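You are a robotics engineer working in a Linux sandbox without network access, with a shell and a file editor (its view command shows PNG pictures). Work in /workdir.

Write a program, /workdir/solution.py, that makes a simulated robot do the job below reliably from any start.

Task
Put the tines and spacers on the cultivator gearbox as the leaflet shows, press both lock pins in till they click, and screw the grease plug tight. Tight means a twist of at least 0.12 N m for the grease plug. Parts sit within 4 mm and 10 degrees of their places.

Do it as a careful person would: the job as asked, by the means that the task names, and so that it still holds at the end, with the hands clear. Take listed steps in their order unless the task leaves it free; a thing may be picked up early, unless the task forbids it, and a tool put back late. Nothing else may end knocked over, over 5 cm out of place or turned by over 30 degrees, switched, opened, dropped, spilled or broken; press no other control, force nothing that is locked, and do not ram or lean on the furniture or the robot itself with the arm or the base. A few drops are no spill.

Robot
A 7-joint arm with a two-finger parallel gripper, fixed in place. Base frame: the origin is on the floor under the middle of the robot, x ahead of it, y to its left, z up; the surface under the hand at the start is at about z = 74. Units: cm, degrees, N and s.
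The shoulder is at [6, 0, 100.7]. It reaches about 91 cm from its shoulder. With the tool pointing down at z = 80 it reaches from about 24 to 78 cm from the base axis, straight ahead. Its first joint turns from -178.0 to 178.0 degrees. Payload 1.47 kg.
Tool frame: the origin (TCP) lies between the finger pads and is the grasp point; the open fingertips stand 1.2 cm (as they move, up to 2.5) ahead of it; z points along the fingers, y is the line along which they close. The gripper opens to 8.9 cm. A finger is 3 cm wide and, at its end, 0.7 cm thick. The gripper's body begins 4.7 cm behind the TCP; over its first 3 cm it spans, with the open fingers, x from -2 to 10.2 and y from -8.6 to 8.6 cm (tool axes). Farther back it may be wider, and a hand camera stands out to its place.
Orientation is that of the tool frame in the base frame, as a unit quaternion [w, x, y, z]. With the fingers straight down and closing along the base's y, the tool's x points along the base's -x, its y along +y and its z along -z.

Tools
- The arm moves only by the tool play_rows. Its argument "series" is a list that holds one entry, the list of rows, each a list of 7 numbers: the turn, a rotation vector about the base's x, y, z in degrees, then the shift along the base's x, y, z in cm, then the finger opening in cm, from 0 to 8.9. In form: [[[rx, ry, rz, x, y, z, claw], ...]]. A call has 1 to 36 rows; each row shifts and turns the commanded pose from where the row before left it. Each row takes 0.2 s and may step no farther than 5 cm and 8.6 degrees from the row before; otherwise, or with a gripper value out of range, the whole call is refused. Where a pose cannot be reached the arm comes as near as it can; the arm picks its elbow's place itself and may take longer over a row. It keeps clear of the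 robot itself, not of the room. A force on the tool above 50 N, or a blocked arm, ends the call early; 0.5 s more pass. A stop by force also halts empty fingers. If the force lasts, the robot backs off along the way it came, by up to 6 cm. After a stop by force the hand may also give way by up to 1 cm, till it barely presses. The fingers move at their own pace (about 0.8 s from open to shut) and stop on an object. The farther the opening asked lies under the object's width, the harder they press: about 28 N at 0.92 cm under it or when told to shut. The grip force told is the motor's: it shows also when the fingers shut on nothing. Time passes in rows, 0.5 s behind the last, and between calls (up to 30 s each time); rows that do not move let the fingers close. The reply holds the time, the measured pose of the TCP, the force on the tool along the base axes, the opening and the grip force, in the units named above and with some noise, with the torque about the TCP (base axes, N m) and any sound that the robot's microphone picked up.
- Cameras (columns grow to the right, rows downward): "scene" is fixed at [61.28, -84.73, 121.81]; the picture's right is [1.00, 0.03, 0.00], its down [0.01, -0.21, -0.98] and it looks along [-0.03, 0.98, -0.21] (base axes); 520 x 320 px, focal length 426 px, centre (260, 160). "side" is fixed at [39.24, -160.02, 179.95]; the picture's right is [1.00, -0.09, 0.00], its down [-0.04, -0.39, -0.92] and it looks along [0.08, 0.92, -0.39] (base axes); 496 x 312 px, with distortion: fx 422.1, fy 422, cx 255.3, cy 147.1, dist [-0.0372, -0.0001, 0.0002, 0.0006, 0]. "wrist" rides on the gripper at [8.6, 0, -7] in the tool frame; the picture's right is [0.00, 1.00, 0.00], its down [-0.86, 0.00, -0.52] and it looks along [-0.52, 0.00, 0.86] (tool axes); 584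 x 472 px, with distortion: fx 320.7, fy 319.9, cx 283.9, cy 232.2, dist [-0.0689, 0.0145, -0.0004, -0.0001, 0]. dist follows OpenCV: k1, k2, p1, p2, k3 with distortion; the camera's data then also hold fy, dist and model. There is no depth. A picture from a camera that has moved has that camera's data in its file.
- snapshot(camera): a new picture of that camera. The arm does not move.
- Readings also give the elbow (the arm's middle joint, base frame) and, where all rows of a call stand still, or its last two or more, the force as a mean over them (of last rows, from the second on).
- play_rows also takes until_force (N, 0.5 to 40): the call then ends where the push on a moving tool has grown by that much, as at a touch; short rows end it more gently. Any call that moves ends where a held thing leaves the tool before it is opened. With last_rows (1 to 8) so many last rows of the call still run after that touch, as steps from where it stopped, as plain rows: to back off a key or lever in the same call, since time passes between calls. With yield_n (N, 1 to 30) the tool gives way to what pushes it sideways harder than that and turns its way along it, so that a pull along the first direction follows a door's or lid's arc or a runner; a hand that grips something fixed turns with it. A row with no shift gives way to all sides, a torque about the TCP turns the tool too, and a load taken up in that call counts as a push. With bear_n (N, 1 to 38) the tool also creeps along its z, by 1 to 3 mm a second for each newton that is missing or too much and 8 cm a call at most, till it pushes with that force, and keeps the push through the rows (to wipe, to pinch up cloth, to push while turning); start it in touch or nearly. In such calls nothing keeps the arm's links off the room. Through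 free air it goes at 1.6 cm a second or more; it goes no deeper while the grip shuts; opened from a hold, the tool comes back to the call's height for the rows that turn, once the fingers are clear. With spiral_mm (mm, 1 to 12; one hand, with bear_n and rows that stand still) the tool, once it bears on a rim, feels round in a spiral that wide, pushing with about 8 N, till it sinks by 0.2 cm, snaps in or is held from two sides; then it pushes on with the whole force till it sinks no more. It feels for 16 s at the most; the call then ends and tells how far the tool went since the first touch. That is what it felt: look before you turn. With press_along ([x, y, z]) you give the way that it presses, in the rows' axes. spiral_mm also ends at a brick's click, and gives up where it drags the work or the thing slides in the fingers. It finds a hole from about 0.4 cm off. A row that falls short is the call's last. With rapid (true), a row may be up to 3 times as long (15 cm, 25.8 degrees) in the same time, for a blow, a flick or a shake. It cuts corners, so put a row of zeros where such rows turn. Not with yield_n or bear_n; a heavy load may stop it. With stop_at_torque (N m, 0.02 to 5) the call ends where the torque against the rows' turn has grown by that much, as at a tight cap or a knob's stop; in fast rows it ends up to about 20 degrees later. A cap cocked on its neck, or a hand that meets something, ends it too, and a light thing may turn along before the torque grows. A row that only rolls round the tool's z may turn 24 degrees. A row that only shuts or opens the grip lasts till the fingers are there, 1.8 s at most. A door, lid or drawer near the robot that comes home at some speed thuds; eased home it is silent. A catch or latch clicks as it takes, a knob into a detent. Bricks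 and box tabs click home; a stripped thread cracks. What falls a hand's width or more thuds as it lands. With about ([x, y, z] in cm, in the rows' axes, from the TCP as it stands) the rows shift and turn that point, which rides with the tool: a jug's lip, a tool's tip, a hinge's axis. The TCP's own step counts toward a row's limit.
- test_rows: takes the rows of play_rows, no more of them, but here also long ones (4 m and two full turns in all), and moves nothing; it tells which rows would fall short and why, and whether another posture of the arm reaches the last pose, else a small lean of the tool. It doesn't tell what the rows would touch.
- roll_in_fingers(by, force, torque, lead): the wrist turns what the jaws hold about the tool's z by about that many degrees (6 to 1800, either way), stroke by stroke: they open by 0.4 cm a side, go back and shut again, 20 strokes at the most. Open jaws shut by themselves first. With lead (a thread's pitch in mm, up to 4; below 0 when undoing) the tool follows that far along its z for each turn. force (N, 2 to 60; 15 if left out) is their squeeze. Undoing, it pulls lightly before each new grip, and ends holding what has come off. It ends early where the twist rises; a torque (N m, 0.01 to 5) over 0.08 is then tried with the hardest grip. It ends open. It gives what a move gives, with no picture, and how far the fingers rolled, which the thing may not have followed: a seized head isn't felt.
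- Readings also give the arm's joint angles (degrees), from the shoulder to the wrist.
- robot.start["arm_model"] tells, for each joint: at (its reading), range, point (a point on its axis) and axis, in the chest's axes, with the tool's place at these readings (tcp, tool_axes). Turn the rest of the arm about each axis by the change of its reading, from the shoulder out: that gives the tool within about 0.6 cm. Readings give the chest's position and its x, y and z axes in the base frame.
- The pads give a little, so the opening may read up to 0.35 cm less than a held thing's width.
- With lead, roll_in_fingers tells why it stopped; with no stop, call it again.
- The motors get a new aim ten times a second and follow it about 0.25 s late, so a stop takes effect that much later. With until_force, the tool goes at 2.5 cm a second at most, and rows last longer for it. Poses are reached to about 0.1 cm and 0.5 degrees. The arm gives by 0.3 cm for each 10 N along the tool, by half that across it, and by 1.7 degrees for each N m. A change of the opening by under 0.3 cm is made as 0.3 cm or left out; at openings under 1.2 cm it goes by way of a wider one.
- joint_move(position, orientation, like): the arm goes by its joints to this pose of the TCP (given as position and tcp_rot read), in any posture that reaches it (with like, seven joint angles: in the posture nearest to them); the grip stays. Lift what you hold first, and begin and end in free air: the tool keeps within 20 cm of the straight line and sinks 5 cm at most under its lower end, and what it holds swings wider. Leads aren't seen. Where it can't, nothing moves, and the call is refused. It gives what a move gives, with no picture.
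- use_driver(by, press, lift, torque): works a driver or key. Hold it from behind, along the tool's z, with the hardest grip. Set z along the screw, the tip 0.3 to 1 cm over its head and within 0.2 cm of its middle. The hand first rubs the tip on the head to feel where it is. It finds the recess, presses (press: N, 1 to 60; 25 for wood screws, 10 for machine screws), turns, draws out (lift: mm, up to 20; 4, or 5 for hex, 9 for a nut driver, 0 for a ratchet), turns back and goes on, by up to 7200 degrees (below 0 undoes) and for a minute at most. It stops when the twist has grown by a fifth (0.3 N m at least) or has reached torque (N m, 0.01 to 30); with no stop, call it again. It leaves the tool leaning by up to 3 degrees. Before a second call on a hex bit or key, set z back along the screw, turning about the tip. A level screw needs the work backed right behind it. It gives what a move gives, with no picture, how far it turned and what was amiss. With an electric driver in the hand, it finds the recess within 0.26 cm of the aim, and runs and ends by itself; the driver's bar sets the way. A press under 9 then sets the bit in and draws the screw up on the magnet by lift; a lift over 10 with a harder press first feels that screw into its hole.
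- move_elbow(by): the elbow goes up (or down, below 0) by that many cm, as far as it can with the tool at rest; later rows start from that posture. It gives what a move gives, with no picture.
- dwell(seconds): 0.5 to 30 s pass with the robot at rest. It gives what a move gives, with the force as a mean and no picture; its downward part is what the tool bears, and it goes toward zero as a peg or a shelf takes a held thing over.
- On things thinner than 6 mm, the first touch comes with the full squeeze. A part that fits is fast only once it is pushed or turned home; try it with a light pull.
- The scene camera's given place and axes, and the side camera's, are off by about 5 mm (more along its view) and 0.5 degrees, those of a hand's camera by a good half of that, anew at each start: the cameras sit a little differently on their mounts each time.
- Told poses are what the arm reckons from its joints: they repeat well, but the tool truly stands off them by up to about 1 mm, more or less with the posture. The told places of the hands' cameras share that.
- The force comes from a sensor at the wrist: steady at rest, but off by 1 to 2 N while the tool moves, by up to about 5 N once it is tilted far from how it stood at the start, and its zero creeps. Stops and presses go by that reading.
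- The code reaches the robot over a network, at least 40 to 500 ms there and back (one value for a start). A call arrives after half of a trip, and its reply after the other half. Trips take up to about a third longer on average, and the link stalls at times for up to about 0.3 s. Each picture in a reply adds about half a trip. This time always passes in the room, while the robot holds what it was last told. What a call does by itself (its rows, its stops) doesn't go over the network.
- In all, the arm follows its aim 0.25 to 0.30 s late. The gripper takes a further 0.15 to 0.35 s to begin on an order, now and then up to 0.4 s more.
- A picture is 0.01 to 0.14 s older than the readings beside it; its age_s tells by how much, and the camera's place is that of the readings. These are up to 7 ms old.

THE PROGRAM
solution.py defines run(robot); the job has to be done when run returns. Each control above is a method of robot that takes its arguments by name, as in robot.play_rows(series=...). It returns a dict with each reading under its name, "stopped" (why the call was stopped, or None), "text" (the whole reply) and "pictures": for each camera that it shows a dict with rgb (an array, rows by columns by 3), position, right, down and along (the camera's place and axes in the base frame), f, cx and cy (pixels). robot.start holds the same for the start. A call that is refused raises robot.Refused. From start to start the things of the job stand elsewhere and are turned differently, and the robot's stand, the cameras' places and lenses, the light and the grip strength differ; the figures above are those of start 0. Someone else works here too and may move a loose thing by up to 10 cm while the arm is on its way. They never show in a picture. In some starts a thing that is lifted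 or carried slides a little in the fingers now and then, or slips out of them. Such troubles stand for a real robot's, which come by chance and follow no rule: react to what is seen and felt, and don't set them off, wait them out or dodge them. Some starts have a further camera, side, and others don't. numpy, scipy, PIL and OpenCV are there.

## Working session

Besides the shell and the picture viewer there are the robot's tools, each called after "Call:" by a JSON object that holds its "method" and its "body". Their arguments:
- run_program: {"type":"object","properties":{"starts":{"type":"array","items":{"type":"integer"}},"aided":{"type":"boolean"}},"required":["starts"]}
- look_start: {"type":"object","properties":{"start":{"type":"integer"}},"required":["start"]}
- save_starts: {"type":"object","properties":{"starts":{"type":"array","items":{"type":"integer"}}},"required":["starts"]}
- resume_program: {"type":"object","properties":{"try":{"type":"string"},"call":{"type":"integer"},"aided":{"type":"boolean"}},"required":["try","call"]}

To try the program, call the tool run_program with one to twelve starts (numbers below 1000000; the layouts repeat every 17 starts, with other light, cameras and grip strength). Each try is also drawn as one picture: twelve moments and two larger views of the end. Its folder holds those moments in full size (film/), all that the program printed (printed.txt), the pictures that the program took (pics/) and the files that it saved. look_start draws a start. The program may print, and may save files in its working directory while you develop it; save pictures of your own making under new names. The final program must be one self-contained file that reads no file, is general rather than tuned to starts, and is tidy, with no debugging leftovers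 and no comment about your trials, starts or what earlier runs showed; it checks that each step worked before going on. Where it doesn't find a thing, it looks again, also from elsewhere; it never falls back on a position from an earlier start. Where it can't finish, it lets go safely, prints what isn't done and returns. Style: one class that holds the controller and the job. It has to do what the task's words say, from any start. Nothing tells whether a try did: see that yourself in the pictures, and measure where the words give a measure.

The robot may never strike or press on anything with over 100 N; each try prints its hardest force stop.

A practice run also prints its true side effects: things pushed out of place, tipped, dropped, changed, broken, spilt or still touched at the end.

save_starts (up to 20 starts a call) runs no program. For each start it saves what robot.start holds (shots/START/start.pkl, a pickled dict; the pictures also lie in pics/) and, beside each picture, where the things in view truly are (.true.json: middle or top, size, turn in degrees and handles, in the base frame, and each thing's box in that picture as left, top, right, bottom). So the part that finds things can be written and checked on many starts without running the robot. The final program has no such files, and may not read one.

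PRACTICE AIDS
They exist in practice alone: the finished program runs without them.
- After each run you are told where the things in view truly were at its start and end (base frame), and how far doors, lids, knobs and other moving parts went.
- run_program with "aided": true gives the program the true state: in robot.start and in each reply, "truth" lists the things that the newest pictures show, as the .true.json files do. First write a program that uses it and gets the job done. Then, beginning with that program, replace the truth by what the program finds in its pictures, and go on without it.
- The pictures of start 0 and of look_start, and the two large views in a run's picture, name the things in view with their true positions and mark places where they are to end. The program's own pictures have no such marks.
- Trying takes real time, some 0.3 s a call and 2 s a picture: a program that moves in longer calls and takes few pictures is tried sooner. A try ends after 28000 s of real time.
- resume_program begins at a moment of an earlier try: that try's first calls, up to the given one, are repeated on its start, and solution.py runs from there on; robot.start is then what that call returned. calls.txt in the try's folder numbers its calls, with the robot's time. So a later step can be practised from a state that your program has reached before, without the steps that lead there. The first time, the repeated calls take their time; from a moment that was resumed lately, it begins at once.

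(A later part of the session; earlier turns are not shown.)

```bash
cd /workdir && ls && wc -l src/* && cat mk.sh && cat src/00_head.py
```

```text
ba.py
base.py
crop.py
dev.py
e1.py
e2.py
e3.py
e4.py
e5.py
e6.py
e7.py
e8.py
e9.py
geo.py
k1.py
mk.sh
mon.py
ov.py
pics
pk.py
runs
shots
solution.py
src
src_old
src_v2
start0
t1.py
t10.py
t11.py
t2.py
t3.py
t4.py
t5.py
t6.py
t7.py
t8.py
t9.py
t_cal.py
t_cal2.py
t_peg.py
t_plan.py
tab.py
v
z1.py
  330 src/00_head.py
  240 src/10_motion.py
  152 src/20_vision.py
  249 src/22_parts.py
  104 src/30_plan.py
  240 src/40_job.py
   62 src/stub.py
   10 src/surv.py
 1387 total
#!/bin/bash
cd /workdir; cat src/[0-9]*.py $@ > solution.py
"""Assemble the cultivator gearbox: caps, spacers, tines and collars, two lock pins, the grease plug.

Lengths are in cm, angles in degrees. All poses are in the board frame: its origin is on the kit
board under the middle of the shaft, x runs along the shaft, y away from the robot, z up.
A pose is a pair (position, rotation matrix). A part's own x is its axis.
"""
from types import SimpleNamespace

import cv2
import numpy as np
from scipy.optimize import least_squares
from scipy.spatial import cKDTree
from scipy.spatial.transform import Rotation

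X, Y, Z = np.eye(3)
FINGERS_DOWN = np.diag([1.0, -1.0, -1.0])
BOARD_HEIGHT = 75.0
SHAFT_Z, SHAFT_END, SHAFT_FLAT = 11.0, 16.6, 11.7
PIN_X, BOSS_TOP = 15.55, 16.4

# Each kind of part as cylinders (radius, from, to) along its axis; the first one is gripped.
SHAPES = {
    "dust cap": [(2.3, -0.6, 0.6)],
    "short spacer": [(1.35, -0.8, 0.8)],
    "long spacer": [(1.35, -1.5, 1.5)],
    "end collar": [(1.7, -0.5, 0.5)],
    "tine": [(1.35, -1.2, 1.2), (3.9, -0.15, 0.15)],
    "lock pin": [(0.635, -0.95, 0.95), (0.225, 0.95, 3.15)],
    "grease plug": [(1.24, -0.65, 0.65), (0.4, 0.65, 1.55)],
}
COLOURS = {"dust cap": ["black"], "short spacer": ["brass"], "long spacer": ["steel"], "end collar": ["blue"], "tine": ["red"],
           "lock pin": ["yellow", "steel"], "grease plug": ["black"]}
ALIKE = {"black": ("black", "steel", "wood"), "steel": ("black", "steel", "wood"), "brass": ("brass", "yellow", "wood"),
         "yellow": ("brass", "yellow"), "blue": ("blue",), "red": ("red",)}
# The score from which on a part counts as found.
SURE = {"dust cap": 0.52, "short spacer": 0.4, "long spacer": 0.36, "end collar": 0.52, "tine": 0.35, "lock pin": 0.36, "grease plug": 0.55}
BORE = 1.0
# Sections of a tine's arm: radius, half width, sideways bend.
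TINE_ARM = [(3.6, 1.35, 0.0), (6.2, 0.95, 0.0), (8.45, 0.45, 1.3)]
PEGS = ("lock pin", "grease plug")
# The leaflet's steps for each side: kind, its middle in the kit, its |x| on the shaft.
STACK = [
    ("dust cap", (18.5, -13, 2.3), 3.6),
    ("short spacer", (24.5, -13, 1.35), 5.0),
    ("tine", (27.5, 2.4, 7.65), 7.0),
    ("long spacer", (31.25, -13, 1.35), 9.7),
    ("tine", (36.5, 2.4, 7.65), 12.4),
    ("end collar", (37.8, -13, 1.7), 14.1),
]
# Holes that mark the board's place: middle and half sizes.
HOLES = [((x, 0, SHAFT_FLAT), (0.39, 0.275)) for x in (PIN_X, -PIN_X)] + [((x, -13, 2.4), (0.3, 0.3)) for x in (10, -10)]
HOLES += [((0, 0, BOSS_TOP), (0.55, 0.55)), ((0, -13, 1.3), (0.54, 0.54))]
# What stands fixed: boxes (middle, half sizes) and rods (from, to, radius).
BOXES = [((0, 0, 4), (2.2, 2.4, 3.2)), ((0, -13, 0.6), (1.1, 1.1, 0.65))]
BOXES += [((x, -13, 1.2), (0.85, 0.85, 1.15)) for x in (10, -10)]
BOXES += [((x, 2.4, 3.8), (1.05, 1.85, 3.8)) for x in (27.5, -27.5, 36.5, -36.5)]
CRADLES = [((side * x + dx, y + dy, 0.2), half) for kind, (x, y, _), _ in STACK if kind != "tine" for side in (1, -1)
           for radius, _, end in SHAPES[kind] for s in (1, -1)
           for dx, dy, half in ((s * (end + 0.25), 0, (0.15, 0.6, 0.2)), (0, s * (0.7 + 0.37 * radius), (end, 0.2, 0.2)))]
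RODS = [((-2.4, 0, SHAFT_Z), (2.4, 0, SHAFT_Z), 4.2), ((-3, 0, SHAFT_Z), (3, 0, SHAFT_Z), 1.8),
        ((-SHAFT_END, 0, SHAFT_Z), (SHAFT_END, 0, SHAFT_Z), 0.9), ((0, 0, 14), (0, 0, BOSS_TOP), 1.1),
        ((0, 2.5, 12.7), (0, 7.6, 16.1), 1.75), ((0, 7.6, 16.1), (0, 9.3, 17.3), 0.6)]
# Places of the tool and the angles of hand() from which the kit is surveyed, and further ones for a search.
SURVEY = [((0, -12, 36), (90, -31, 0)), ((-14, -11, 25), (90, -31, 0)), ((-12, -8, 25), (180, -10, 20)),
          ((14, -11, 25), (90, -31, 0)), ((12, -8, 25), (0, -10, 20))]
SEARCH = SURVEY + [((side * x, y, 25), (90, tilt, 0)) for x, y, tilt in ((32, -14, -31), (13, 3, -31), (30, -2, -40)) for side in (1, -1)]
# How far a pose is in doubt along and about three axes: lying on a level, anyhow, and between the fingers.
ON_LEVEL = np.array([1, 1, 0.01, 0.1, 0.1, 25])
ANYHOW = np.array([0.8, 0.8, 0.8, 12, 12, 20])
IN_HAND = np.array([0.4, 0.03, 0.4, 1, 9, 1])


def turn(axis, degrees):
    return Rotation.from_rotvec(np.multiply(axis, degrees), degrees=True).as_matrix()


def rotvec(R):
    return Rotation.from_matrix(R).as_rotvec(degrees=True)


def unit(v):
    return v / (np.linalg.norm(v, axis=-1, keepdims=True) + 1e-12)


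def angle(a, b):
    return np.degrees(np.arccos(np.clip(np.dot(a, b), -1, 1)))


def frame_along(axis):
    """A rotation whose x is the axis and whose y is level."""
    y = unit(np.cross(Z, axis)) if abs(axis[2]) < 0.999 else unit(Y - axis * axis[1])
    return np.column_stack([axis, y, np.cross(axis, y)])


def hand(heading, tilt=0.0, roll=0.0):
    """Fingers down with the camera's side at the heading; then leant to that side, and to the robot."""
    return turn(X, roll) @ turn(Z, heading) @ turn(Y, tilt) @ FINGERS_DOWN


def fingertip(opening):
    """How far the fingertips stand ahead of the TCP."""
    return np.sqrt(30.25 - (opening / 2 - 0.9) ** 2) - 2.99


def between(a, b, count):
    """That many poses in even steps after pose a, the last one being b."""
    swing = rotvec(b[1] @ a[1].T)
    return [(a[0] + (b[0] - a[0]) * t, turn(swing, t) @ a[1]) for t in np.arange(1, count + 1) / count]


def steps_between(a, b, length, degrees):
    return int(np.ceil(max(np.linalg.norm(b[0] - a[0]) / length, np.linalg.norm(rotvec(b[1] @ a[1].T)) / degrees, 1)))


def grid(*ranges, step):
    axes = [np.linspace(lo, hi, int(np.ceil((hi - lo) / step)) + 1) for lo, hi in ranges]
    return np.stack(np.meshgrid(*axes, indexing="ij"), -1).reshape(-1, len(ranges))


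def cylinder_points(radius, start, end, step=0.35):
    """Points on the surface of a cylinder along x."""
    profile = [(x, radius) for x in grid((start, end), step=step)[:, 0]]
    profile += [(x, r) for x in (start, end) for r in np.arange(radius - step, 0, -step)]
    rings = []
    for x, r in profile:
        t = np.linspace(0, 2 * np.pi, max(6, int(2 * np.pi * r / step)), endpoint=False)
        rings.append(np.column_stack([np.full_like(t, x), r * np.cos(t), r * np.sin(t)]))
    return np.vstack(rings)


def prism(radius, start, end, sides=20):
    t = np.arange(sides) * 2 * np.pi / sides
    return np.array([(x, radius * np.cos(a), radius * np.sin(a)) for x in (start, end) for a in t])


def part_pieces(kind):
    """The corners of the convex pieces that make up a part."""
    pieces = [prism(*piece) for piece in SHAPES[kind]]
    if kind == "tine":
        for k in range(6):
            for span in (TINE_ARM[:2], TINE_ARM[1:]):
                corners = [(face - bend * (-1) ** k, r, edge) for r, half, bend in span for edge in (-half, half) for face in (-0.15, 0.15)]
                pieces.append(corners @ turn(X, 60 * k).T)
    return pieces


def part_points(kind):
    points = [cylinder_points(*piece) for piece in SHAPES[kind]]
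    if kind == "tine":
        r, across, side = grid((3.5, 8.5), (-1, 1), (-1, 1), step=0.5).T
        arm = np.column_stack([side * np.interp(r, [6.2, 8.5], [0.15, 1.3]), r, across * np.interp(r, [3.5, 8.5], [1.3, 0.5])])
        points += [arm[abs(side) == 1] @ turn(X, 60 * k).T for k in range(6)]
    return np.vstack(points)


def seen_edges(kind, eye):
    """Points on the rims and outlines of a round part that an eye sees, and the edges' directions, all in the part's frame."""
    pieces, points, along = SHAPES[kind], [], []
    bores = [] if kind in PEGS else [(BORE, *pieces[0][1:])]
    for radius, start, end in pieces + bores:
        t = np.linspace(0, 2 * np.pi, int(8 + 16 * radius), endpoint=False)
        points += [np.column_stack([0 * t + x, radius * np.cos(t), radius * np.sin(t)]) for x in (start, end)]
        along += [np.column_stack([0 * t, -np.sin(t), np.cos(t)])] * 2
    for (radius, start, end), side in ((piece, side) for piece in pieces for side in (1, -1) if np.hypot(*eye[1:]) > piece[0]):
        t, x = np.arctan2(eye[2], eye[1]) + side * np.arccos(radius / np.hypot(*eye[1:])), np.arange(start + 0.15, end - 0.1, 0.25)
        points.append(np.column_stack([x, 0 * x + radius * np.cos(t), 0 * x + radius * np.sin(t)]))
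        along.append(np.tile(X, (len(x), 1)))
    points, along = np.vstack(points), np.vstack(along)
    sight = points[:, None] + unit(eye - points)[:, None] * np.geomspace(0.1, 5, 24)[:, None]
    x, r = sight[..., 0], np.hypot(sight[..., 1], sight[..., 2])
    solid = np.any([(r < radius - 0.005) & (x > start) & (x < end) for radius, start, end in pieces], axis=0) & (r > BORE * len(bores))
    return points[~solid.any(1)], along[~solid.any(1)]


def fixed_points():
    points = []
    for middle, half in BOXES + CRADLES:
        box = grid(*[(-h, h) for h in half], step=0.4)
        points.append(middle + box[(abs(box) > np.array(half) - 0.01).any(1)])
    for start, end, radius in RODS:
        axis = np.subtract(end, start)
        points.append(start + cylinder_points(radius, 0, np.linalg.norm(axis), 0.5) @ frame_along(unit(axis)).T)
    for x, y, z in ((41, -18, 0), (41, 14, 0), (13, -7, 1), (13, 7, 1)):
        points.append(grid((-x, x), (y, y), (z, z), step=0.4))
    leaflet = grid((-28, 24), (22, 22), (-1, 26), step=2.0)
    leaflet[:, 1] += 0.45 * leaflet[:, 2]
    return np.vstack(points + [leaflet])


def fixtures():
    """What stands fixed, as convex pieces with their colours."""
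    pieces = [(middle + grid(*[(-h, h) for h in half], step=20), "wood") for middle, half in BOXES]
    pieces += [(start + prism(radius, 0, np.linalg.norm(axis)) @ frame_along(unit(axis)).T, "steel")
               for start, end, radius in RODS for axis in [np.subtract(end, start)]]
    plate, label = grid((-13.1, 13.1), (-7.1, 7.1), (0, 1), step=30), grid((-6.7, 6.7), (11.3, 13.5), (0, 0), step=30)
    return pieces + [(plate, "blue"), (pieces[0][0], "blue"), (label, "steel")]


def resting_turns(kind):
    """For each way in which a part may come to rest, rotations all round."""
    leans = {"tine": (90, 60, 30, 0), "lock pin": (0, -90), "grease plug": (0, 43, 90, -90)}.get(kind, (0, 90))
    headings = range(0, 360 if kind in PEGS + ("tine",) else 180, 30)
    return [[turn(Z, heading) @ turn(Y, lean) @ turn(X, spin) for heading in (headings if abs(lean) < 90 else [0])
             for spin in (range(0, 120, 20) if kind == "tine" else [0])] for lean in leans]


def floor_height(points):
    """The height of the gearbox's foot plate, the board or the table under each point."""
    x, y = np.abs(points[..., 0]), points[..., 1]
    return np.where((x < 13) & (abs(y) < 7), 1.0, np.where((x < 41) & (y > -18) & (y < 14), 0.0, -1.0))


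def set_down(points, pose):
    """The pose let down, or lifted, till the part with these points touches what it is over."""
    placed = pose[0] + points @ pose[1].T
    return pose[0] - (placed[:, 2] - floor_height(placed)).min() * Z, pose[1]


def settled(points, pose):
    """The pose tipped a little, to where the part lies lowest."""
    across = frame_along(pose[1][:, 0])[:, 1]
    for tips in (np.arange(-15, 16, 3), np.arange(-2, 2.1, 0.5)):
        pose = min((set_down(points, (pose[0], turn(across, tip) @ pose[1])) for tip in tips), key=lambda tipped: tipped[0][2])
    return pose


def sunk(points):
    """How deep the points reach into the fixed blocks."""
    return max((half - abs(points - middle)).min(1).max() for middle, half in BOXES)


def round_hold(kind, slant, corner, along, beyond, piece=0):
    """A hold on a cylinder whose axis makes an angle with the fingers. The point of the fingertips' edge
    at x = corner lies that far along the axis, and beyond it. at and R are the part's pose in the tool frame."""
    R, width = turn(Y, slant - 90), 2 * SHAPES[kind][piece][0]
    return SimpleNamespace(at=(corner, 0, fingertip(width)) - R @ (along, 0, beyond), R=R, width=width)


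def part_holds(kind):
    """The ways to hold a part, each with a cost; those that it can be fitted with come first."""
    radius, _, end = SHAPES[kind][0]
    reach = min(radius - 0.16, max(0.8, 0.6 * radius), 1.1)
    standing = [(slant, 1.5, min(end - 0.15, 0.8), beyond) for slant, beyond in ((45, 0), (35, -0.15), (55, 0.15))]
    upright = [(0, corner, min(end - 0.12, 0.8), 0) for corner in (0, 0.8)] + [(18, 1.5, min(end - 0.12, 0.8), -0.6)]
    if kind == "lock pin":
        fitting = [(slant, -1.5, along, reach) for along in (-0.25, 0.25) for slant in (45, 60, 35)] + upright[:1]
        others = [(90, 0, along, reach) for along in (0, 0.9, -0.9, 1.6, -1.6)]
        others += [(90 + s * tilt, 1.5 * s, s * along, reach) for tilt, along in ((15, 0.8), (15, 0), (15, 1.6), (30, 0.4), (45, 0.2)) for s in (1, -1)]
        others += [(*grip, reach, 1) for grip in ((90, 0, 2.7), (90, 0, 3.5), (75, -1.5, 1.5), (75, -1.5, 2.1), (60, -1.5, 1.9),
                                                  (45, -1.5, 2.4), (105, 1.5, 4.0), (120, 1.5, 3.2))]
    elif kind == "grease plug":
        fitting = upright + [(45, -1.5, -0.3, 1.05), (60, -1.5, -0.2, 0.9), (35, -1.5, -0.6, 1.05), (40, 1.5, 0.9, -0.3)]
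        others = [(90, 0, along, beyond) for beyond in (reach, 0.35) for along in (0, 1.1, -1.1)]
        others += [(90 + s * tilt, 1.5 * s, s * 0.4, 0.9) for tilt in (20, 40) for s in (1, -1)] + [(135, -1.5, -0.5, 0), (180, 0, -0.5, 0)]
    else:
        fitting = [(80 if kind == "end collar" else 90, 1.5, min(end - 0.15, 0.4), reach)] + standing
        others = [(90, 0, 0, reach), (65, -1.5, -0.3, reach)] + upright
    if kind == "tine":
        fitting, others = tine_holds([(45, 1.5, -0.25, 0), (35, 1.5, -0.25, -0.15), (55, 1.5, -0.25, 0.15)]), []
    else:
        fitting, others = ([round_hold(kind, *grip) for grip in grips] for grips in (fitting, others))
    if kind in PEGS:
        start, tip = SHAPES[kind][0][1], SHAPES[kind][1][2]
        others += [SimpleNamespace(at=np.array([x, -(start + tip) / 2, fingertip(tip - start) - reach]), R=turn(Z, 90), width=tip - start)
                   for x in (0, 1.0, -1.0)]
    return [SimpleNamespace(at=flip @ hold.at, R=flip @ hold.R, width=hold.width, fitting=n < len(fitting),
                            cost=1.5 * np.sqrt(n / len(fitting + others)))
            for n, hold in enumerate(fitting + others) for flip in (np.eye(3), turn(Z, 180))]


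def tine_holds(stub_grips):
    """A tine is pinched by its disc in a gap between two arms, or by the stub of its hub."""
    holds = [SimpleNamespace(at=np.array([-5 * np.sin(np.radians(lean)), 0, fingertip(0.3) + 1.85]), R=hand(90, -lean - gap).T, width=0.3)
             for gap in (0, 60, -60, 120, -120, 180) for lean in (0, 10, -10, 19, -19)]
    for stub in (round_hold("tine", *grip) for grip in stub_grips):
        holds += [SimpleNamespace(at=stub.at, R=stub.R @ turn(X, spin) @ turn(Z, face), width=stub.width)
                  for spin in range(0, 360, 20) for face in (0, 180)]
    return holds


def hand_gap(points, opening):
    """Distance of points, given in the tool frame, from the fingers, the hand and its camera."""
    x, y, z = points[:, 0], abs(points[:, 1]), points[:, 2]
    back, half = fingertip(opening) - z, opening / 2
    outer = half + np.interp(back, [0, 3.2, 5.6], [0.7, 1.5, 4.15])
    finger = np.maximum.reduce([abs(x) - 1.5, half - y, y - outer, -back, back - 10])
    body = np.maximum.reduce([abs(x) - np.interp(-z, [7.7, 10], [2, 4.3]), y - 5.3, z + 4.7, -z - 29])
    camera = np.maximum.reduce([abs(x - 6.3) - 4.1, y - 4.5, z + 5.8, -z - 12])
    return np.minimum.reduce([finger, body, camera])


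def hand_corners(opening):
    """The outermost points of the hand in the tool frame."""
    half, tip = opening / 2, fingertip(opening)
    rims = [(x, y, z) for x in (-1.5, 0, 1.5) for y, z in ((half, tip), (half + 0.7, tip), (half + 4.15, tip - 5.6))]
    rims += [(10.4, 4.5, -5.8), (10.4, 4.5, -12), (-4.3, 4.3, -10)]
    return np.vstack([rims, np.multiply(rims, (1, -1, 1))])


def finger_pieces(opening):
    """The fingers, their links and the palm as convex pieces in the tool frame."""
    half, tip = opening / 2, fingertip(opening)
    pad = [(x, y, tip - back) for x in (-1.5, 1.5) for y, back in ((half, 0), (half + 0.7, 0), (half, 5), (half + 1.6, 3.2))]
    link = [(x, y, z) for x in (-1.6, 1.6) for y, z in ((half + 0.3, tip - 4), (half + 1.9, tip - 4), (half + 3, tip - 5.8), (6, -7), (1, -7))]
    palm = grid((-2.2, 2.2), (-6, 6), (-8, -5.2), step=20)
    return [np.multiply(piece, (1, side, 1)) for piece in (pad, link) for side in (1, -1)] + [palm]


def fill(mask, pixels, value=1):
    """Paint the convex hull of the pixels."""
    cv2.fillConvexPoly(mask, cv2.convexHull(np.int32(np.clip(pixels, -4000, 4000) * 16)), value, cv2.LINE_8, 4)


def likeness(tone, colour):
    """How much each pixel, as logarithms relative to the board's wood, looks like a colour: -1 to 1."""
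    light, red, blue = tone.mean(2), tone[..., 0] - tone[..., 1], tone[..., 2] - tone[..., 1]
    grey = np.minimum.reduce([(red + 0.25) / 0.06, (0.4 - red) / 0.1, (0.42 - blue) / 0.08, (blue + 0.3) / 0.1])
    if colour == "black":
        vote = np.minimum.reduce([grey, (-0.55 - light) / 0.2, np.maximum((blue - red - 0.05) / 0.1, (-0.95 - light) / 0.25)])
    elif colour == "steel":
        vote = np.minimum(grey, np.clip((blue - red - 0.14) / 0.08, -np.clip((light + 1.2) / 0.5, 0, 1), np.clip((light + 1.7) / 0.7, 0.1, 1)))
    elif colour == "red":
        vote = np.minimum((red - 0.5) / 0.2, (blue + 0.4) / 0.1)
    elif colour in ("blue", "deep blue"):
        vote = np.minimum((blue - 0.36) / 0.1, (blue - red - (0.6 if colour == "blue" else 1.25)) / 0.15)
    else:
        vote = np.minimum((-blue - (0.33 if colour == "brass" else np.interp(light, [-2, -1.3], [0.35, 0.7]))) / 0.15, (0.7 - red) / 0.1)
    return np.clip(vote, -1, 1).astype(np.float32)
```

```bash
cd /workdir && cat src/10_motion.py src/20_vision.py
```

```text
class Assembler:
    """Drives the arm, looks through its cameras and does the job."""

    def __init__(self, robot):
        self.robot, self.reply = robot, robot.start
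        self.opening = min(robot.start["width"], 8.9)
        self.heard = ""
        self.origin, self.axes = np.array([0, 0, BOARD_HEIGHT]), np.eye(3)
        self.mount = np.zeros(6)
        self.read_arm_model(robot.start)
        self.fixed, self.fixtures = fixed_points(), fixtures()
        self.points = {kind: part_points(kind) for kind in SHAPES}
        self.pieces = {kind: part_pieces(kind) for kind in SHAPES}
        self.holds = {kind: part_holds(kind) for kind in SHAPES}
        self.wood = np.full(3, 150.0)
        self.held = None
        self.parts = [self.new_part(kind, side, (np.multiply(place, (side, 1, 1)), np.eye(3)), (side * x, 0, SHAFT_Z))
                      for kind, place, x in STACK for side in (1, -1)]
        self.parts += [self.new_part("lock pin", side, None, (side * PIN_X, 0, SHAFT_FLAT + 0.95)) for side in (1, -1)]
        self.parts += [self.new_part("grease plug", 0, None, (0, 0, BOSS_TOP + 1.2))]

    @staticmethod
    def new_part(kind, side, pose, seat):
        """pose is where the part lies (None if unknown), near where it was last, hold how the fingers have it."""
        name = {1: "right ", -1: "left ", 0: ""}[side] + kind
        return SimpleNamespace(name=name, kind=kind, side=side, pose=pose, seat=np.array(seat, float),
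                               home=pose, near=np.zeros(3), hold=None, moves=0, mounted=False, done=False)

    # ---------------------------------------------------------------- the arm

    def read_arm_model(self, start):
        model, chest = start["arm_model"], np.array(start["chest axes"]).T
        self.joint_zero, self.joint_range = np.array(model["at"]), np.array(model["range"])
        self.joint_points = np.array(model["point"]) @ chest.T + start["chest position"]
        self.joint_axes = unit(np.array(model["axis"]) @ chest.T)
        self.tool_zero = (chest @ model["tcp"] + start["chest position"],
                          Rotation.from_matrix(chest @ np.array(model["tool_axes"]).T).as_matrix())

    def forward(self, joints):
        """The tool's pose in the base frame and its Jacobian."""
        R, shift, points, axes = np.eye(3), np.zeros(3), [], []
        for point, axis, M in zip(self.joint_points, self.joint_axes, turn(self.joint_axes, (joints - self.joint_zero)[:, None])):
            points.append(R @ point + shift)
            axes.append(R @ axis)
            shift, R = shift + R @ (point - M @ point), R @ M
        position = R @ self.tool_zero[0] + shift
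        return position, R @ self.tool_zero[1], np.vstack([np.cross(axes, position - points).T, 20 * np.transpose(axes)])

    def posture(self, pose):
        """Joint angles for a pose with the elbow up, or None where it is out of reach."""
        position, R = self.origin + self.axes @ pose[0], self.axes @ pose[1]
        x, y, _ = position - 20 * R[:, 2] - self.joint_points[0]
        bearing, heading = np.degrees(np.arctan2([y, R[1, 0] + R[0, 1]], [x, R[0, 0] - R[1, 1]]))
        joints = np.array([bearing, 20, 0, 100, 0, 50, (bearing - heading + 180) % 360 - 180])
        for n in range(40):
            stiffness = np.array([0, 0.05, 1, 0, 0.3, 0, 0]) * min(1, 0.7 ** (n - 12))
            reached, turned, J = self.forward(joints)
            error = np.r_[position - reached, 20 * np.radians(rotvec(R @ turned.T))]
            step = np.degrees(np.linalg.solve(J.T @ J + np.diag(stiffness + 2), J.T @ error - stiffness * np.radians(joints)))
            joints = np.clip(joints + step * min(1, 20 / abs(step).max()), self.joint_range[:, 0] + 4, self.joint_range[:, 1] - 4)
            if np.linalg.norm(error) < 0.1:
                return joints
        return None

    def strain(self, pose):
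        """How awkward a pose is for the arm: 0 when easy, infinite when out of reach."""
        joints = self.posture(pose)
        if joints is None:
            return np.inf
        elbow, wrist, roll = joints[3], joints[5], abs(joints[6])
        if not 38 < elbow < 162:
            return np.inf
        return max(0, 58 - elbow) / 20 + max(0, elbow - 148) / 12 + max(0, 32 - wrist) / 20 + max(0, roll - 150) / 20

    def call(self, control, **arguments):
        """Use a control of the robot; returns why it stopped, if it did. Raises if a carried part is gone."""
        try:
            self.reply = getattr(self.robot, control)(**arguments)
        except self.robot.Refused as refusal:
            raise RuntimeError("the robot refused a move: %s" % refusal) from refusal
        self.heard += " " + str(self.reply.get("heard", ""))
        if self.held and (self.reply["width"] < 0.12 or "left the tool" in (self.reply["stopped"] or "")):
            self.forget_held()
            raise RuntimeError("it slipped out of the fingers")
        return self.reply["stopped"]

    def forget_held(self):
        part, pose, self.held = self.held, self.held_pose(), None
        part.pose, part.near = pose if part.mounted else None, pose[0]

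    @property
    def pose(self):
        w, x, y, z = self.reply["tcp_rot"]
        return (self.axes.T @ (self.reply["position"] - self.origin),
                self.axes.T @ Rotation.from_quat([x, y, z, w]).as_matrix())

    @property
    def force(self):
        return self.axes.T @ self.reply["wrist_force"]

    def play(self, rows, **options):
        """Play rows of (turn, shift) in the board frame; returns why they stopped, if they did."""
        rows = [[*self.axes @ swing, *self.axes @ shift, self.opening] for swing, shift in rows]
        for first in range(0, len(rows), 36):
            if self.call("play_rows", series=[np.array(rows[first:first + 36]).tolist()], **options):
                return self.reply["stopped"]
        return None

    def move(self, *poses, step=4.0, **options):
        """Go in straight lines through the poses."""
        rows, last = [], self.pose
        for pose in poses:
            count, swing, shift = steps_between(last, pose, step, 7.5), rotvec(pose[1] @ last[1].T), pose[0] - last[0]
            rows += [(swing / count, shift / count)] * count * int(np.linalg.norm([swing, shift]) > 1e-6)
            last = pose
        return self.play(rows, **options)

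    def shift(self, by, **options):
        position, R = self.pose
        return self.move((position + by, R), **options)

    def rest(self, rows=1, **options):
        return self.play([(np.zeros(3), np.zeros(3))] * rows, **options)

    def settle_at(self, pose):
        """Go to a near pose and take out what the arm misses it by."""
        for _ in range(3):
            self.move(pose, step=2.0)
            self.rest()
            if np.linalg.norm(self.pose[0] - pose[0]) < 0.07:
                break

    def set_fingers(self, opening):
        self.opening = float(np.clip(opening, 0, 8.9))
        self.rest()
        return self.reply["width"]

    # ---------------------------------------------------------------- room to move

    def obstacles(self, *left_out):
        parts = [p for p in self.parts if p.pose is not None and p is not self.held and not any(p is q for q in left_out)]
        return np.vstack([self.fixed] + [p.pose[0] + self.points[p.kind] @ p.pose[1].T for p in parts])

    @staticmethod
    def headroom(pose, opening):
        """The hand's least height over the board or the table."""
        corners = pose[0] + hand_corners(opening) @ pose[1].T
        return (corners[:, 2] - floor_height(corners)).min()

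    @staticmethod
    def clearance(pose, opening, obstacles):
        """The hand's least distance from the obstacles."""
        local = (obstacles - pose[0]) @ pose[1]
        local = local[(abs(local[:, 0] - 3) < 10) & (abs(local[:, 1]) < 11) & (local[:, 2] < 5)]
        return hand_gap(local, opening).min(initial=2.5)

    def way_clearance(self, poses):
        obstacles, least = self.obstacles(), np.inf
        tree = cKDTree(obstacles) if self.held else None
        for a, b in zip(poses, poses[1:]):
            for pose in between(a, b, steps_between(a, b, 1.2, 6)):
                least = min(least, self.headroom(pose, self.opening), self.clearance(pose, self.opening, obstacles))
                if self.held:
                    position, R = self.held_pose(pose)
                    points = position + self.points[self.held.kind][::3] @ R.T
                    least = min(least, tree.query(points, distance_upper_bound=2)[0].min(), (points[:, 2] - floor_height(points)).min())
        return least

    def held_pose(self, pose=None):
        position, R = pose or self.pose
        return position + R @ self.held.hold.at, R @ self.held.hold.R

    def raised(self, pose, height):
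        """The pose lifted to a height and, where the arm needs it, drawn in or out till it is in reach."""
        position = np.r_[pose[0][:2], max(pose[0][2], height)]
        inward = unit((self.axes.T @ (self.joint_points[0] - self.origin) - position) * (1, 1, 0))
        for way in (0, 3, -3, 6, -6, 9, 12, 16, 20):
            if self.strain((position + way * inward, pose[1])) < 2.5:
                return position + way * inward, pose[1]
        return position, pose[1]

    def way_to(self, goal, turns=()):
        """The lowest way from here to the goal that is clear, else the clearest; the hand passes through the turns."""
        start, best = self.pose, (-np.inf, None)
        enough = min(1.2, self.way_clearance([start, start]) - 0.1, self.way_clearance([goal, goal]) - 0.1)
        for back, height in ((back, height) for back in (0, 9) for height in (-np.inf, 9, 13, 17, 21, 25, 29)):
            ends = [(position - back * R[:, 2], R) for position, R in (start, goal)]
            a, b = (self.raised(pose, height) if height > pose[0][2] else pose for pose in ends)
            way = [ends[0], a] + [(a[0] + (b[0] - a[0]) * n / (len(turns) + 1), R) for n, R in enumerate(turns, 1)] + [b, ends[1], goal]
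            room = self.way_clearance([start] + way)
            if room > best[0]:
                best = (room, way)
            if room >= enough:
                break
        return best[1]

    def travel(self, goal, opening=None):
        """Go from one free pose to another. Where the arm needs a new posture, it takes that high up."""
        joints, now = self.posture(goal), np.array(self.reply["joint angles"])
        if joints is None:
            raise RuntimeError("a pose is out of reach")
        if opening is not None and opening < self.opening:
            self.set_fingers(opening)
        count = int(abs(joints - now)[4:].max() // 50)
        turns = [self.axes.T @ self.forward(now + (joints - now) * n / (count + 1))[1] for n in range(1, count + 1)]
        if abs(joints - now)[2] > 50 or not self.arrives(*self.way_to(goal, turns)):
            self.free_move(*self.way_to(self.raised(self.pose, 26)))
            self.swing_to(self.raised(goal, 26), turns)
            self.free_move(*self.way_to(goal))
        if opening is not None and opening != self.opening:
            self.set_fingers(opening)

    def arrives(self, *poses, step=3.0):
        """Move where nothing should be met; False if the arm cannot get there as it stands."""
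        def there():
            return np.linalg.norm(self.pose[0] - poses[-1][0]) < 0.6 and np.linalg.norm(rotvec(self.pose[1] @ poses[-1][1].T)) < 4

        stopped = self.move(*poses, step=step)
        if stopped and ("force" in stopped or "blocked" in stopped):
            raise RuntimeError("the arm met something: " + stopped)
        if not there() and steps_between(self.pose, poses[-1], 3, 10) == 1:
            self.move(poses[-1], step=1.0, until_force=10)
        return there()

    def free_move(self, *poses, step=3.0):
        if not self.arrives(*poses, step=step):
            raise RuntimeError("the arm fell short of a pose")

    def swing_to(self, pose, turns=()):
        """Go to a high pose by the joints, or through the turns where the robot finds no such way."""
        joints, (x, y, z, w) = self.posture(pose), Rotation.from_matrix(self.axes @ pose[1]).as_quat().tolist()
        held = self.held
        try:
            self.call("joint_move", position=(self.origin + self.axes @ pose[0]).tolist(), orientation=[w, x, y, z],
                      like=self.reply["joint angles"] if joints is None else joints.tolist())
        except RuntimeError:
            if held is not self.held:
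                raise
            self.free_move(*self.way_to(pose, turns))

    # ---------------------------------------------------------------- pictures

    def look(self):
        self.rest()
        self.call("snapshot", camera="wrist")
        return self.new_view(self.reply)

    def new_view(self, reply):
        """The wrist picture of a reply, free of distortion, and the pixels that the hand hides in it."""
        picture = reply["pictures"]["wrist"]
        K = np.array([[picture["f"], 0, picture["cx"]], [0, picture.get("fy", picture["f"]), picture["cy"]], [0, 0, 1]])
        view = SimpleNamespace(rgb=cv2.undistort(picture["rgb"].astype(np.float32), K, np.array(picture.get("dist", np.zeros(5)))),
                               focal=K.diagonal()[:2], centre=K[:2, 2], position=np.array(picture["position"]),
                               axes=Rotation.from_matrix(np.column_stack([picture[k] for k in ("right", "down", "along")])).as_matrix())
        view.hand = np.zeros(view.rgb.shape[:2], np.uint8)
        position, R = self.pose
        for piece in finger_pieces(reply["width"]):
            fill(view.hand, self.project(view, position + piece @ R.T))
        return view

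    def camera(self, view):
        """The camera's pose in the board frame, corrected for how it sits on its mount."""
        return (self.axes.T @ (view.position + view.axes @ self.mount[:3] - self.origin),
                self.axes.T @ view.axes @ turn(self.mount[3:], 1))

    def project(self, view, points):
        position, R = self.camera(view)
        local = (points - position) @ R
        return local[..., :2] / np.maximum(local[..., 2:], 0.5) * view.focal + view.centre

    def on_level(self, view, pixels, height):
        position, R = self.camera(view)
        rays = np.insert((pixels - view.centre) / view.focal, 2, 1, axis=-1) @ R.T
        return position + rays * (height - position[2]) / np.minimum(rays[..., 2:], -1e-3)

    def sample(self, view, image, points, outside=0):
        """The image's values at a two-dimensional array of points."""
        pixels = self.project(view, points).astype(np.float32)
        return cv2.remap(image, pixels, None, cv2.INTER_LINEAR, borderValue=outside)

    # ---------------------------------------------------------------- finding the board

    def match_plate(self, view, reach, step, turns):
        """Move the board frame to where the gearbox's blue foot plate fits best; returns how well it does."""
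        red, green, blue = cv2.split(cv2.GaussianBlur(view.rgb, (0, 0), 1) + 4)
        vote = np.clip(np.minimum(blue / green - 1.05, blue / red - 1.1) * 12, -1, 1) * (view.hand == 0)
        level = lambda half: np.dstack([*np.meshgrid(*[np.arange(-half, half + 0.01, step)] * 2), np.ones([round(2 * half / step) + 1] * 2)])
        votes, best = self.sample(view, vote.astype(np.float32), level(reach + 20)), (-np.inf,)
        for degrees in turns:
            x, y, _ = cv2.split(abs(level(20) @ turn(Z, degrees)))
            out = np.maximum(x - 13, y - 7)
            inside, around = (out < 0.01) & (out > -3) & (x > 4), (out > 0.01) & (out < 3) & (x > 4)
            scores = cv2.matchTemplate(votes, np.float32(inside / inside.sum() - around / around.sum()), cv2.TM_CCORR)
            _, score, _, corner = cv2.minMaxLoc(scores)
            best = max(best, (score / 2, degrees, corner))
        score, degrees, corner = best
        self.origin = self.origin + self.axes @ np.r_[np.multiply(corner, step) - reach, 0]
        self.axes = self.axes @ turn(Z, degrees)
        if self.axes[:, 1] @ (self.origin - self.joint_points[0]) < 0:
            self.axes = self.axes @ turn(Z, 180)
        return score

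    def find_hole(self, view, middle, half, search):
        """The pixel in the middle of a dark hole in a level face, or None. Unequal halves make it a slot."""
        res, rim = 0.04, 0.3
        grey = view.rgb.mean(2)
        steps = np.arange(-round((max(half) + rim) / res), round((max(half) + rim) / res) + 1) * res
        wide = np.arange(-round(search / res) - len(steps) // 2, round(search / res) + len(steps) // 2 + 1) * res
        patch = middle + np.dstack([*np.meshgrid(wide, wide), np.zeros([len(wide)] * 2)])
        if angle(unit(self.camera(view)[0] - middle), Z) > 44 or self.sample(view, view.hand, patch, 1).mean() > 0.2:
            return None
        slot = half[0] != half[1]
        outline = lambda x, y: np.maximum(abs(x) / half[0], abs(y) / half[1]) if slot else np.hypot(x, y) / half[0]
        size = outline(*np.meshgrid(steps, steps))
        scores = cv2.matchTemplate(self.sample(view, grey, patch), cv2.GaussianBlur(np.float32(size > 1), (0, 0), 1.2),
                                   cv2.TM_CCOEFF_NORMED, mask=np.float32(size < 1 + rim / max(half)))
        _, score, _, (column, row) = cv2.minMaxLoc(np.nan_to_num(scores, posinf=0, neginf=0))
        found = patch[row + len(steps) // 2, column + len(steps) // 2]
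        t, across = np.arange(32) * np.pi / 16, np.linspace(-0.2, 0.2, 41)
        rays = np.column_stack([np.cos(t), np.sin(t), 0 * t])
        terms = np.column_stack([rays[:, :2], np.ones(32), np.cos(2 * t)])
        for _ in range(3):
            profile = self.sample(view, grey, found + rays[:, None] * (1 / outline(*rays.T[:2])[:, None] + across)[..., None])
            rise = np.maximum(np.gradient(cv2.GaussianBlur(profile, (9, 1), 2), axis=1), 0) ** 3
            offsets = rise @ across / (rise.sum(1) + 1e-9)
            shift = np.linalg.lstsq(terms, offsets, rcond=None)[0]
            found = found + (*shift[:2], 0)
        return self.project(view, found) if score > 0.75 and np.std(offsets - terms @ shift) < 0.04 else None

    def calibrate(self, views):
        """Fit the board's pose and the camera's mount to the holes in the views; returns the sightings that agree."""
        start = np.r_[self.origin, rotvec(self.axes)[2], np.zeros(6)]
        leeway = np.array([2, 2, 0.1, 2, 0.3, 0.3, 0.6, 0.4, 0.4, 0.4])
        start[2] = BOARD_HEIGHT

        def misses(x):
            self.origin, self.axes, self.mount = x[:3], turn(Z, x[3]), x[4:]
            apart = [(self.project(view, hole) - pixel) / view.focal * np.linalg.norm(hole - self.camera(view)[0])
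                     for view, hole, pixel in seen]
            return np.r_[np.ravel(apart) / 0.03, (x - start) / leeway]

        for search in (1.0, 0.4):
            seen = [(view, np.array(hole), self.find_hole(view, np.array(hole), half, search)) for view in views for hole, half in HOLES
                    if half[0] == half[1] or abs(unit(self.camera(view)[0] - hole)[0]) < 0.3]
            seen = [sighting for sighting in seen if sighting[2] is not None]
            errors = misses(least_squares(misses, np.r_[self.origin, rotvec(self.axes)[2], self.mount], loss="cauchy").x)
        return int((np.hypot(*errors[:-10].reshape(-1, 2).T) < 2.5).sum())

    def view_from(self, place, angles):
        """The view from a place, or None if the arm cannot get there."""
        pose = (np.array(place, float), hand(*angles))
        if self.strain(pose) == np.inf:
            return None
        self.travel(pose, 8.9)
        return self.look()

    def find_board(self):
        """Find the foot plate from where the hand is, else from further places round the robot."""
        start, view = np.array(self.reply["position"]), self.new_view(self.reply)
        for bearing in (0, 0, 30, -30, 60, -60, 90, -90):
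            self.origin, self.axes = np.r_[(turn(Z, bearing) @ start)[:2], BOARD_HEIGHT], np.eye(3)
            if view is None:
                self.swing_to((40 * Z, hand(np.degrees(np.arctan2(*self.origin[1::-1])), -31)))
                view = self.look()
            if self.match_plate(view, 70, 1.0, range(0, 180, 5)) > 0.3:
                view = self.view_from(*SURVEY[0])
                if view and self.match_plate(view, 20, 0.5, range(-30, 31, 3)) > 0.45:
                    self.match_plate(view, 1, 0.125, np.arange(-3, 3.1, 0.5))
                    return view
            view = None
        raise RuntimeError("the gearbox is nowhere to be seen")

    def survey(self):
        """Find the board, measure it, and find the pins and the plug on it."""
        views = [self.find_board()]
        self.balance_colours(views[0])
        for count, viewpoint in enumerate(SEARCH[1:], 2):
            views += filter(None, [self.view_from(*viewpoint)])
            if count >= len(SURVEY) and self.calibrate(views) >= 9:
                break
        else:
            raise RuntimeError("the holes of the gearbox and the board are not seen well enough")
        pegs = [part for part in self.parts if part.kind in PEGS]
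        for part in reversed(pegs):
            score, pose = self.find(part, views)[0]
            part.pose = pose if score > SURE[part.kind] else None
        for part in pegs:
            if part.pose is None:
                self.search(part)
        if pegs[0].pose[0][0] < pegs[1].pose[0][0]:
            pegs[0].pose, pegs[1].pose = pegs[1].pose, pegs[0].pose
```

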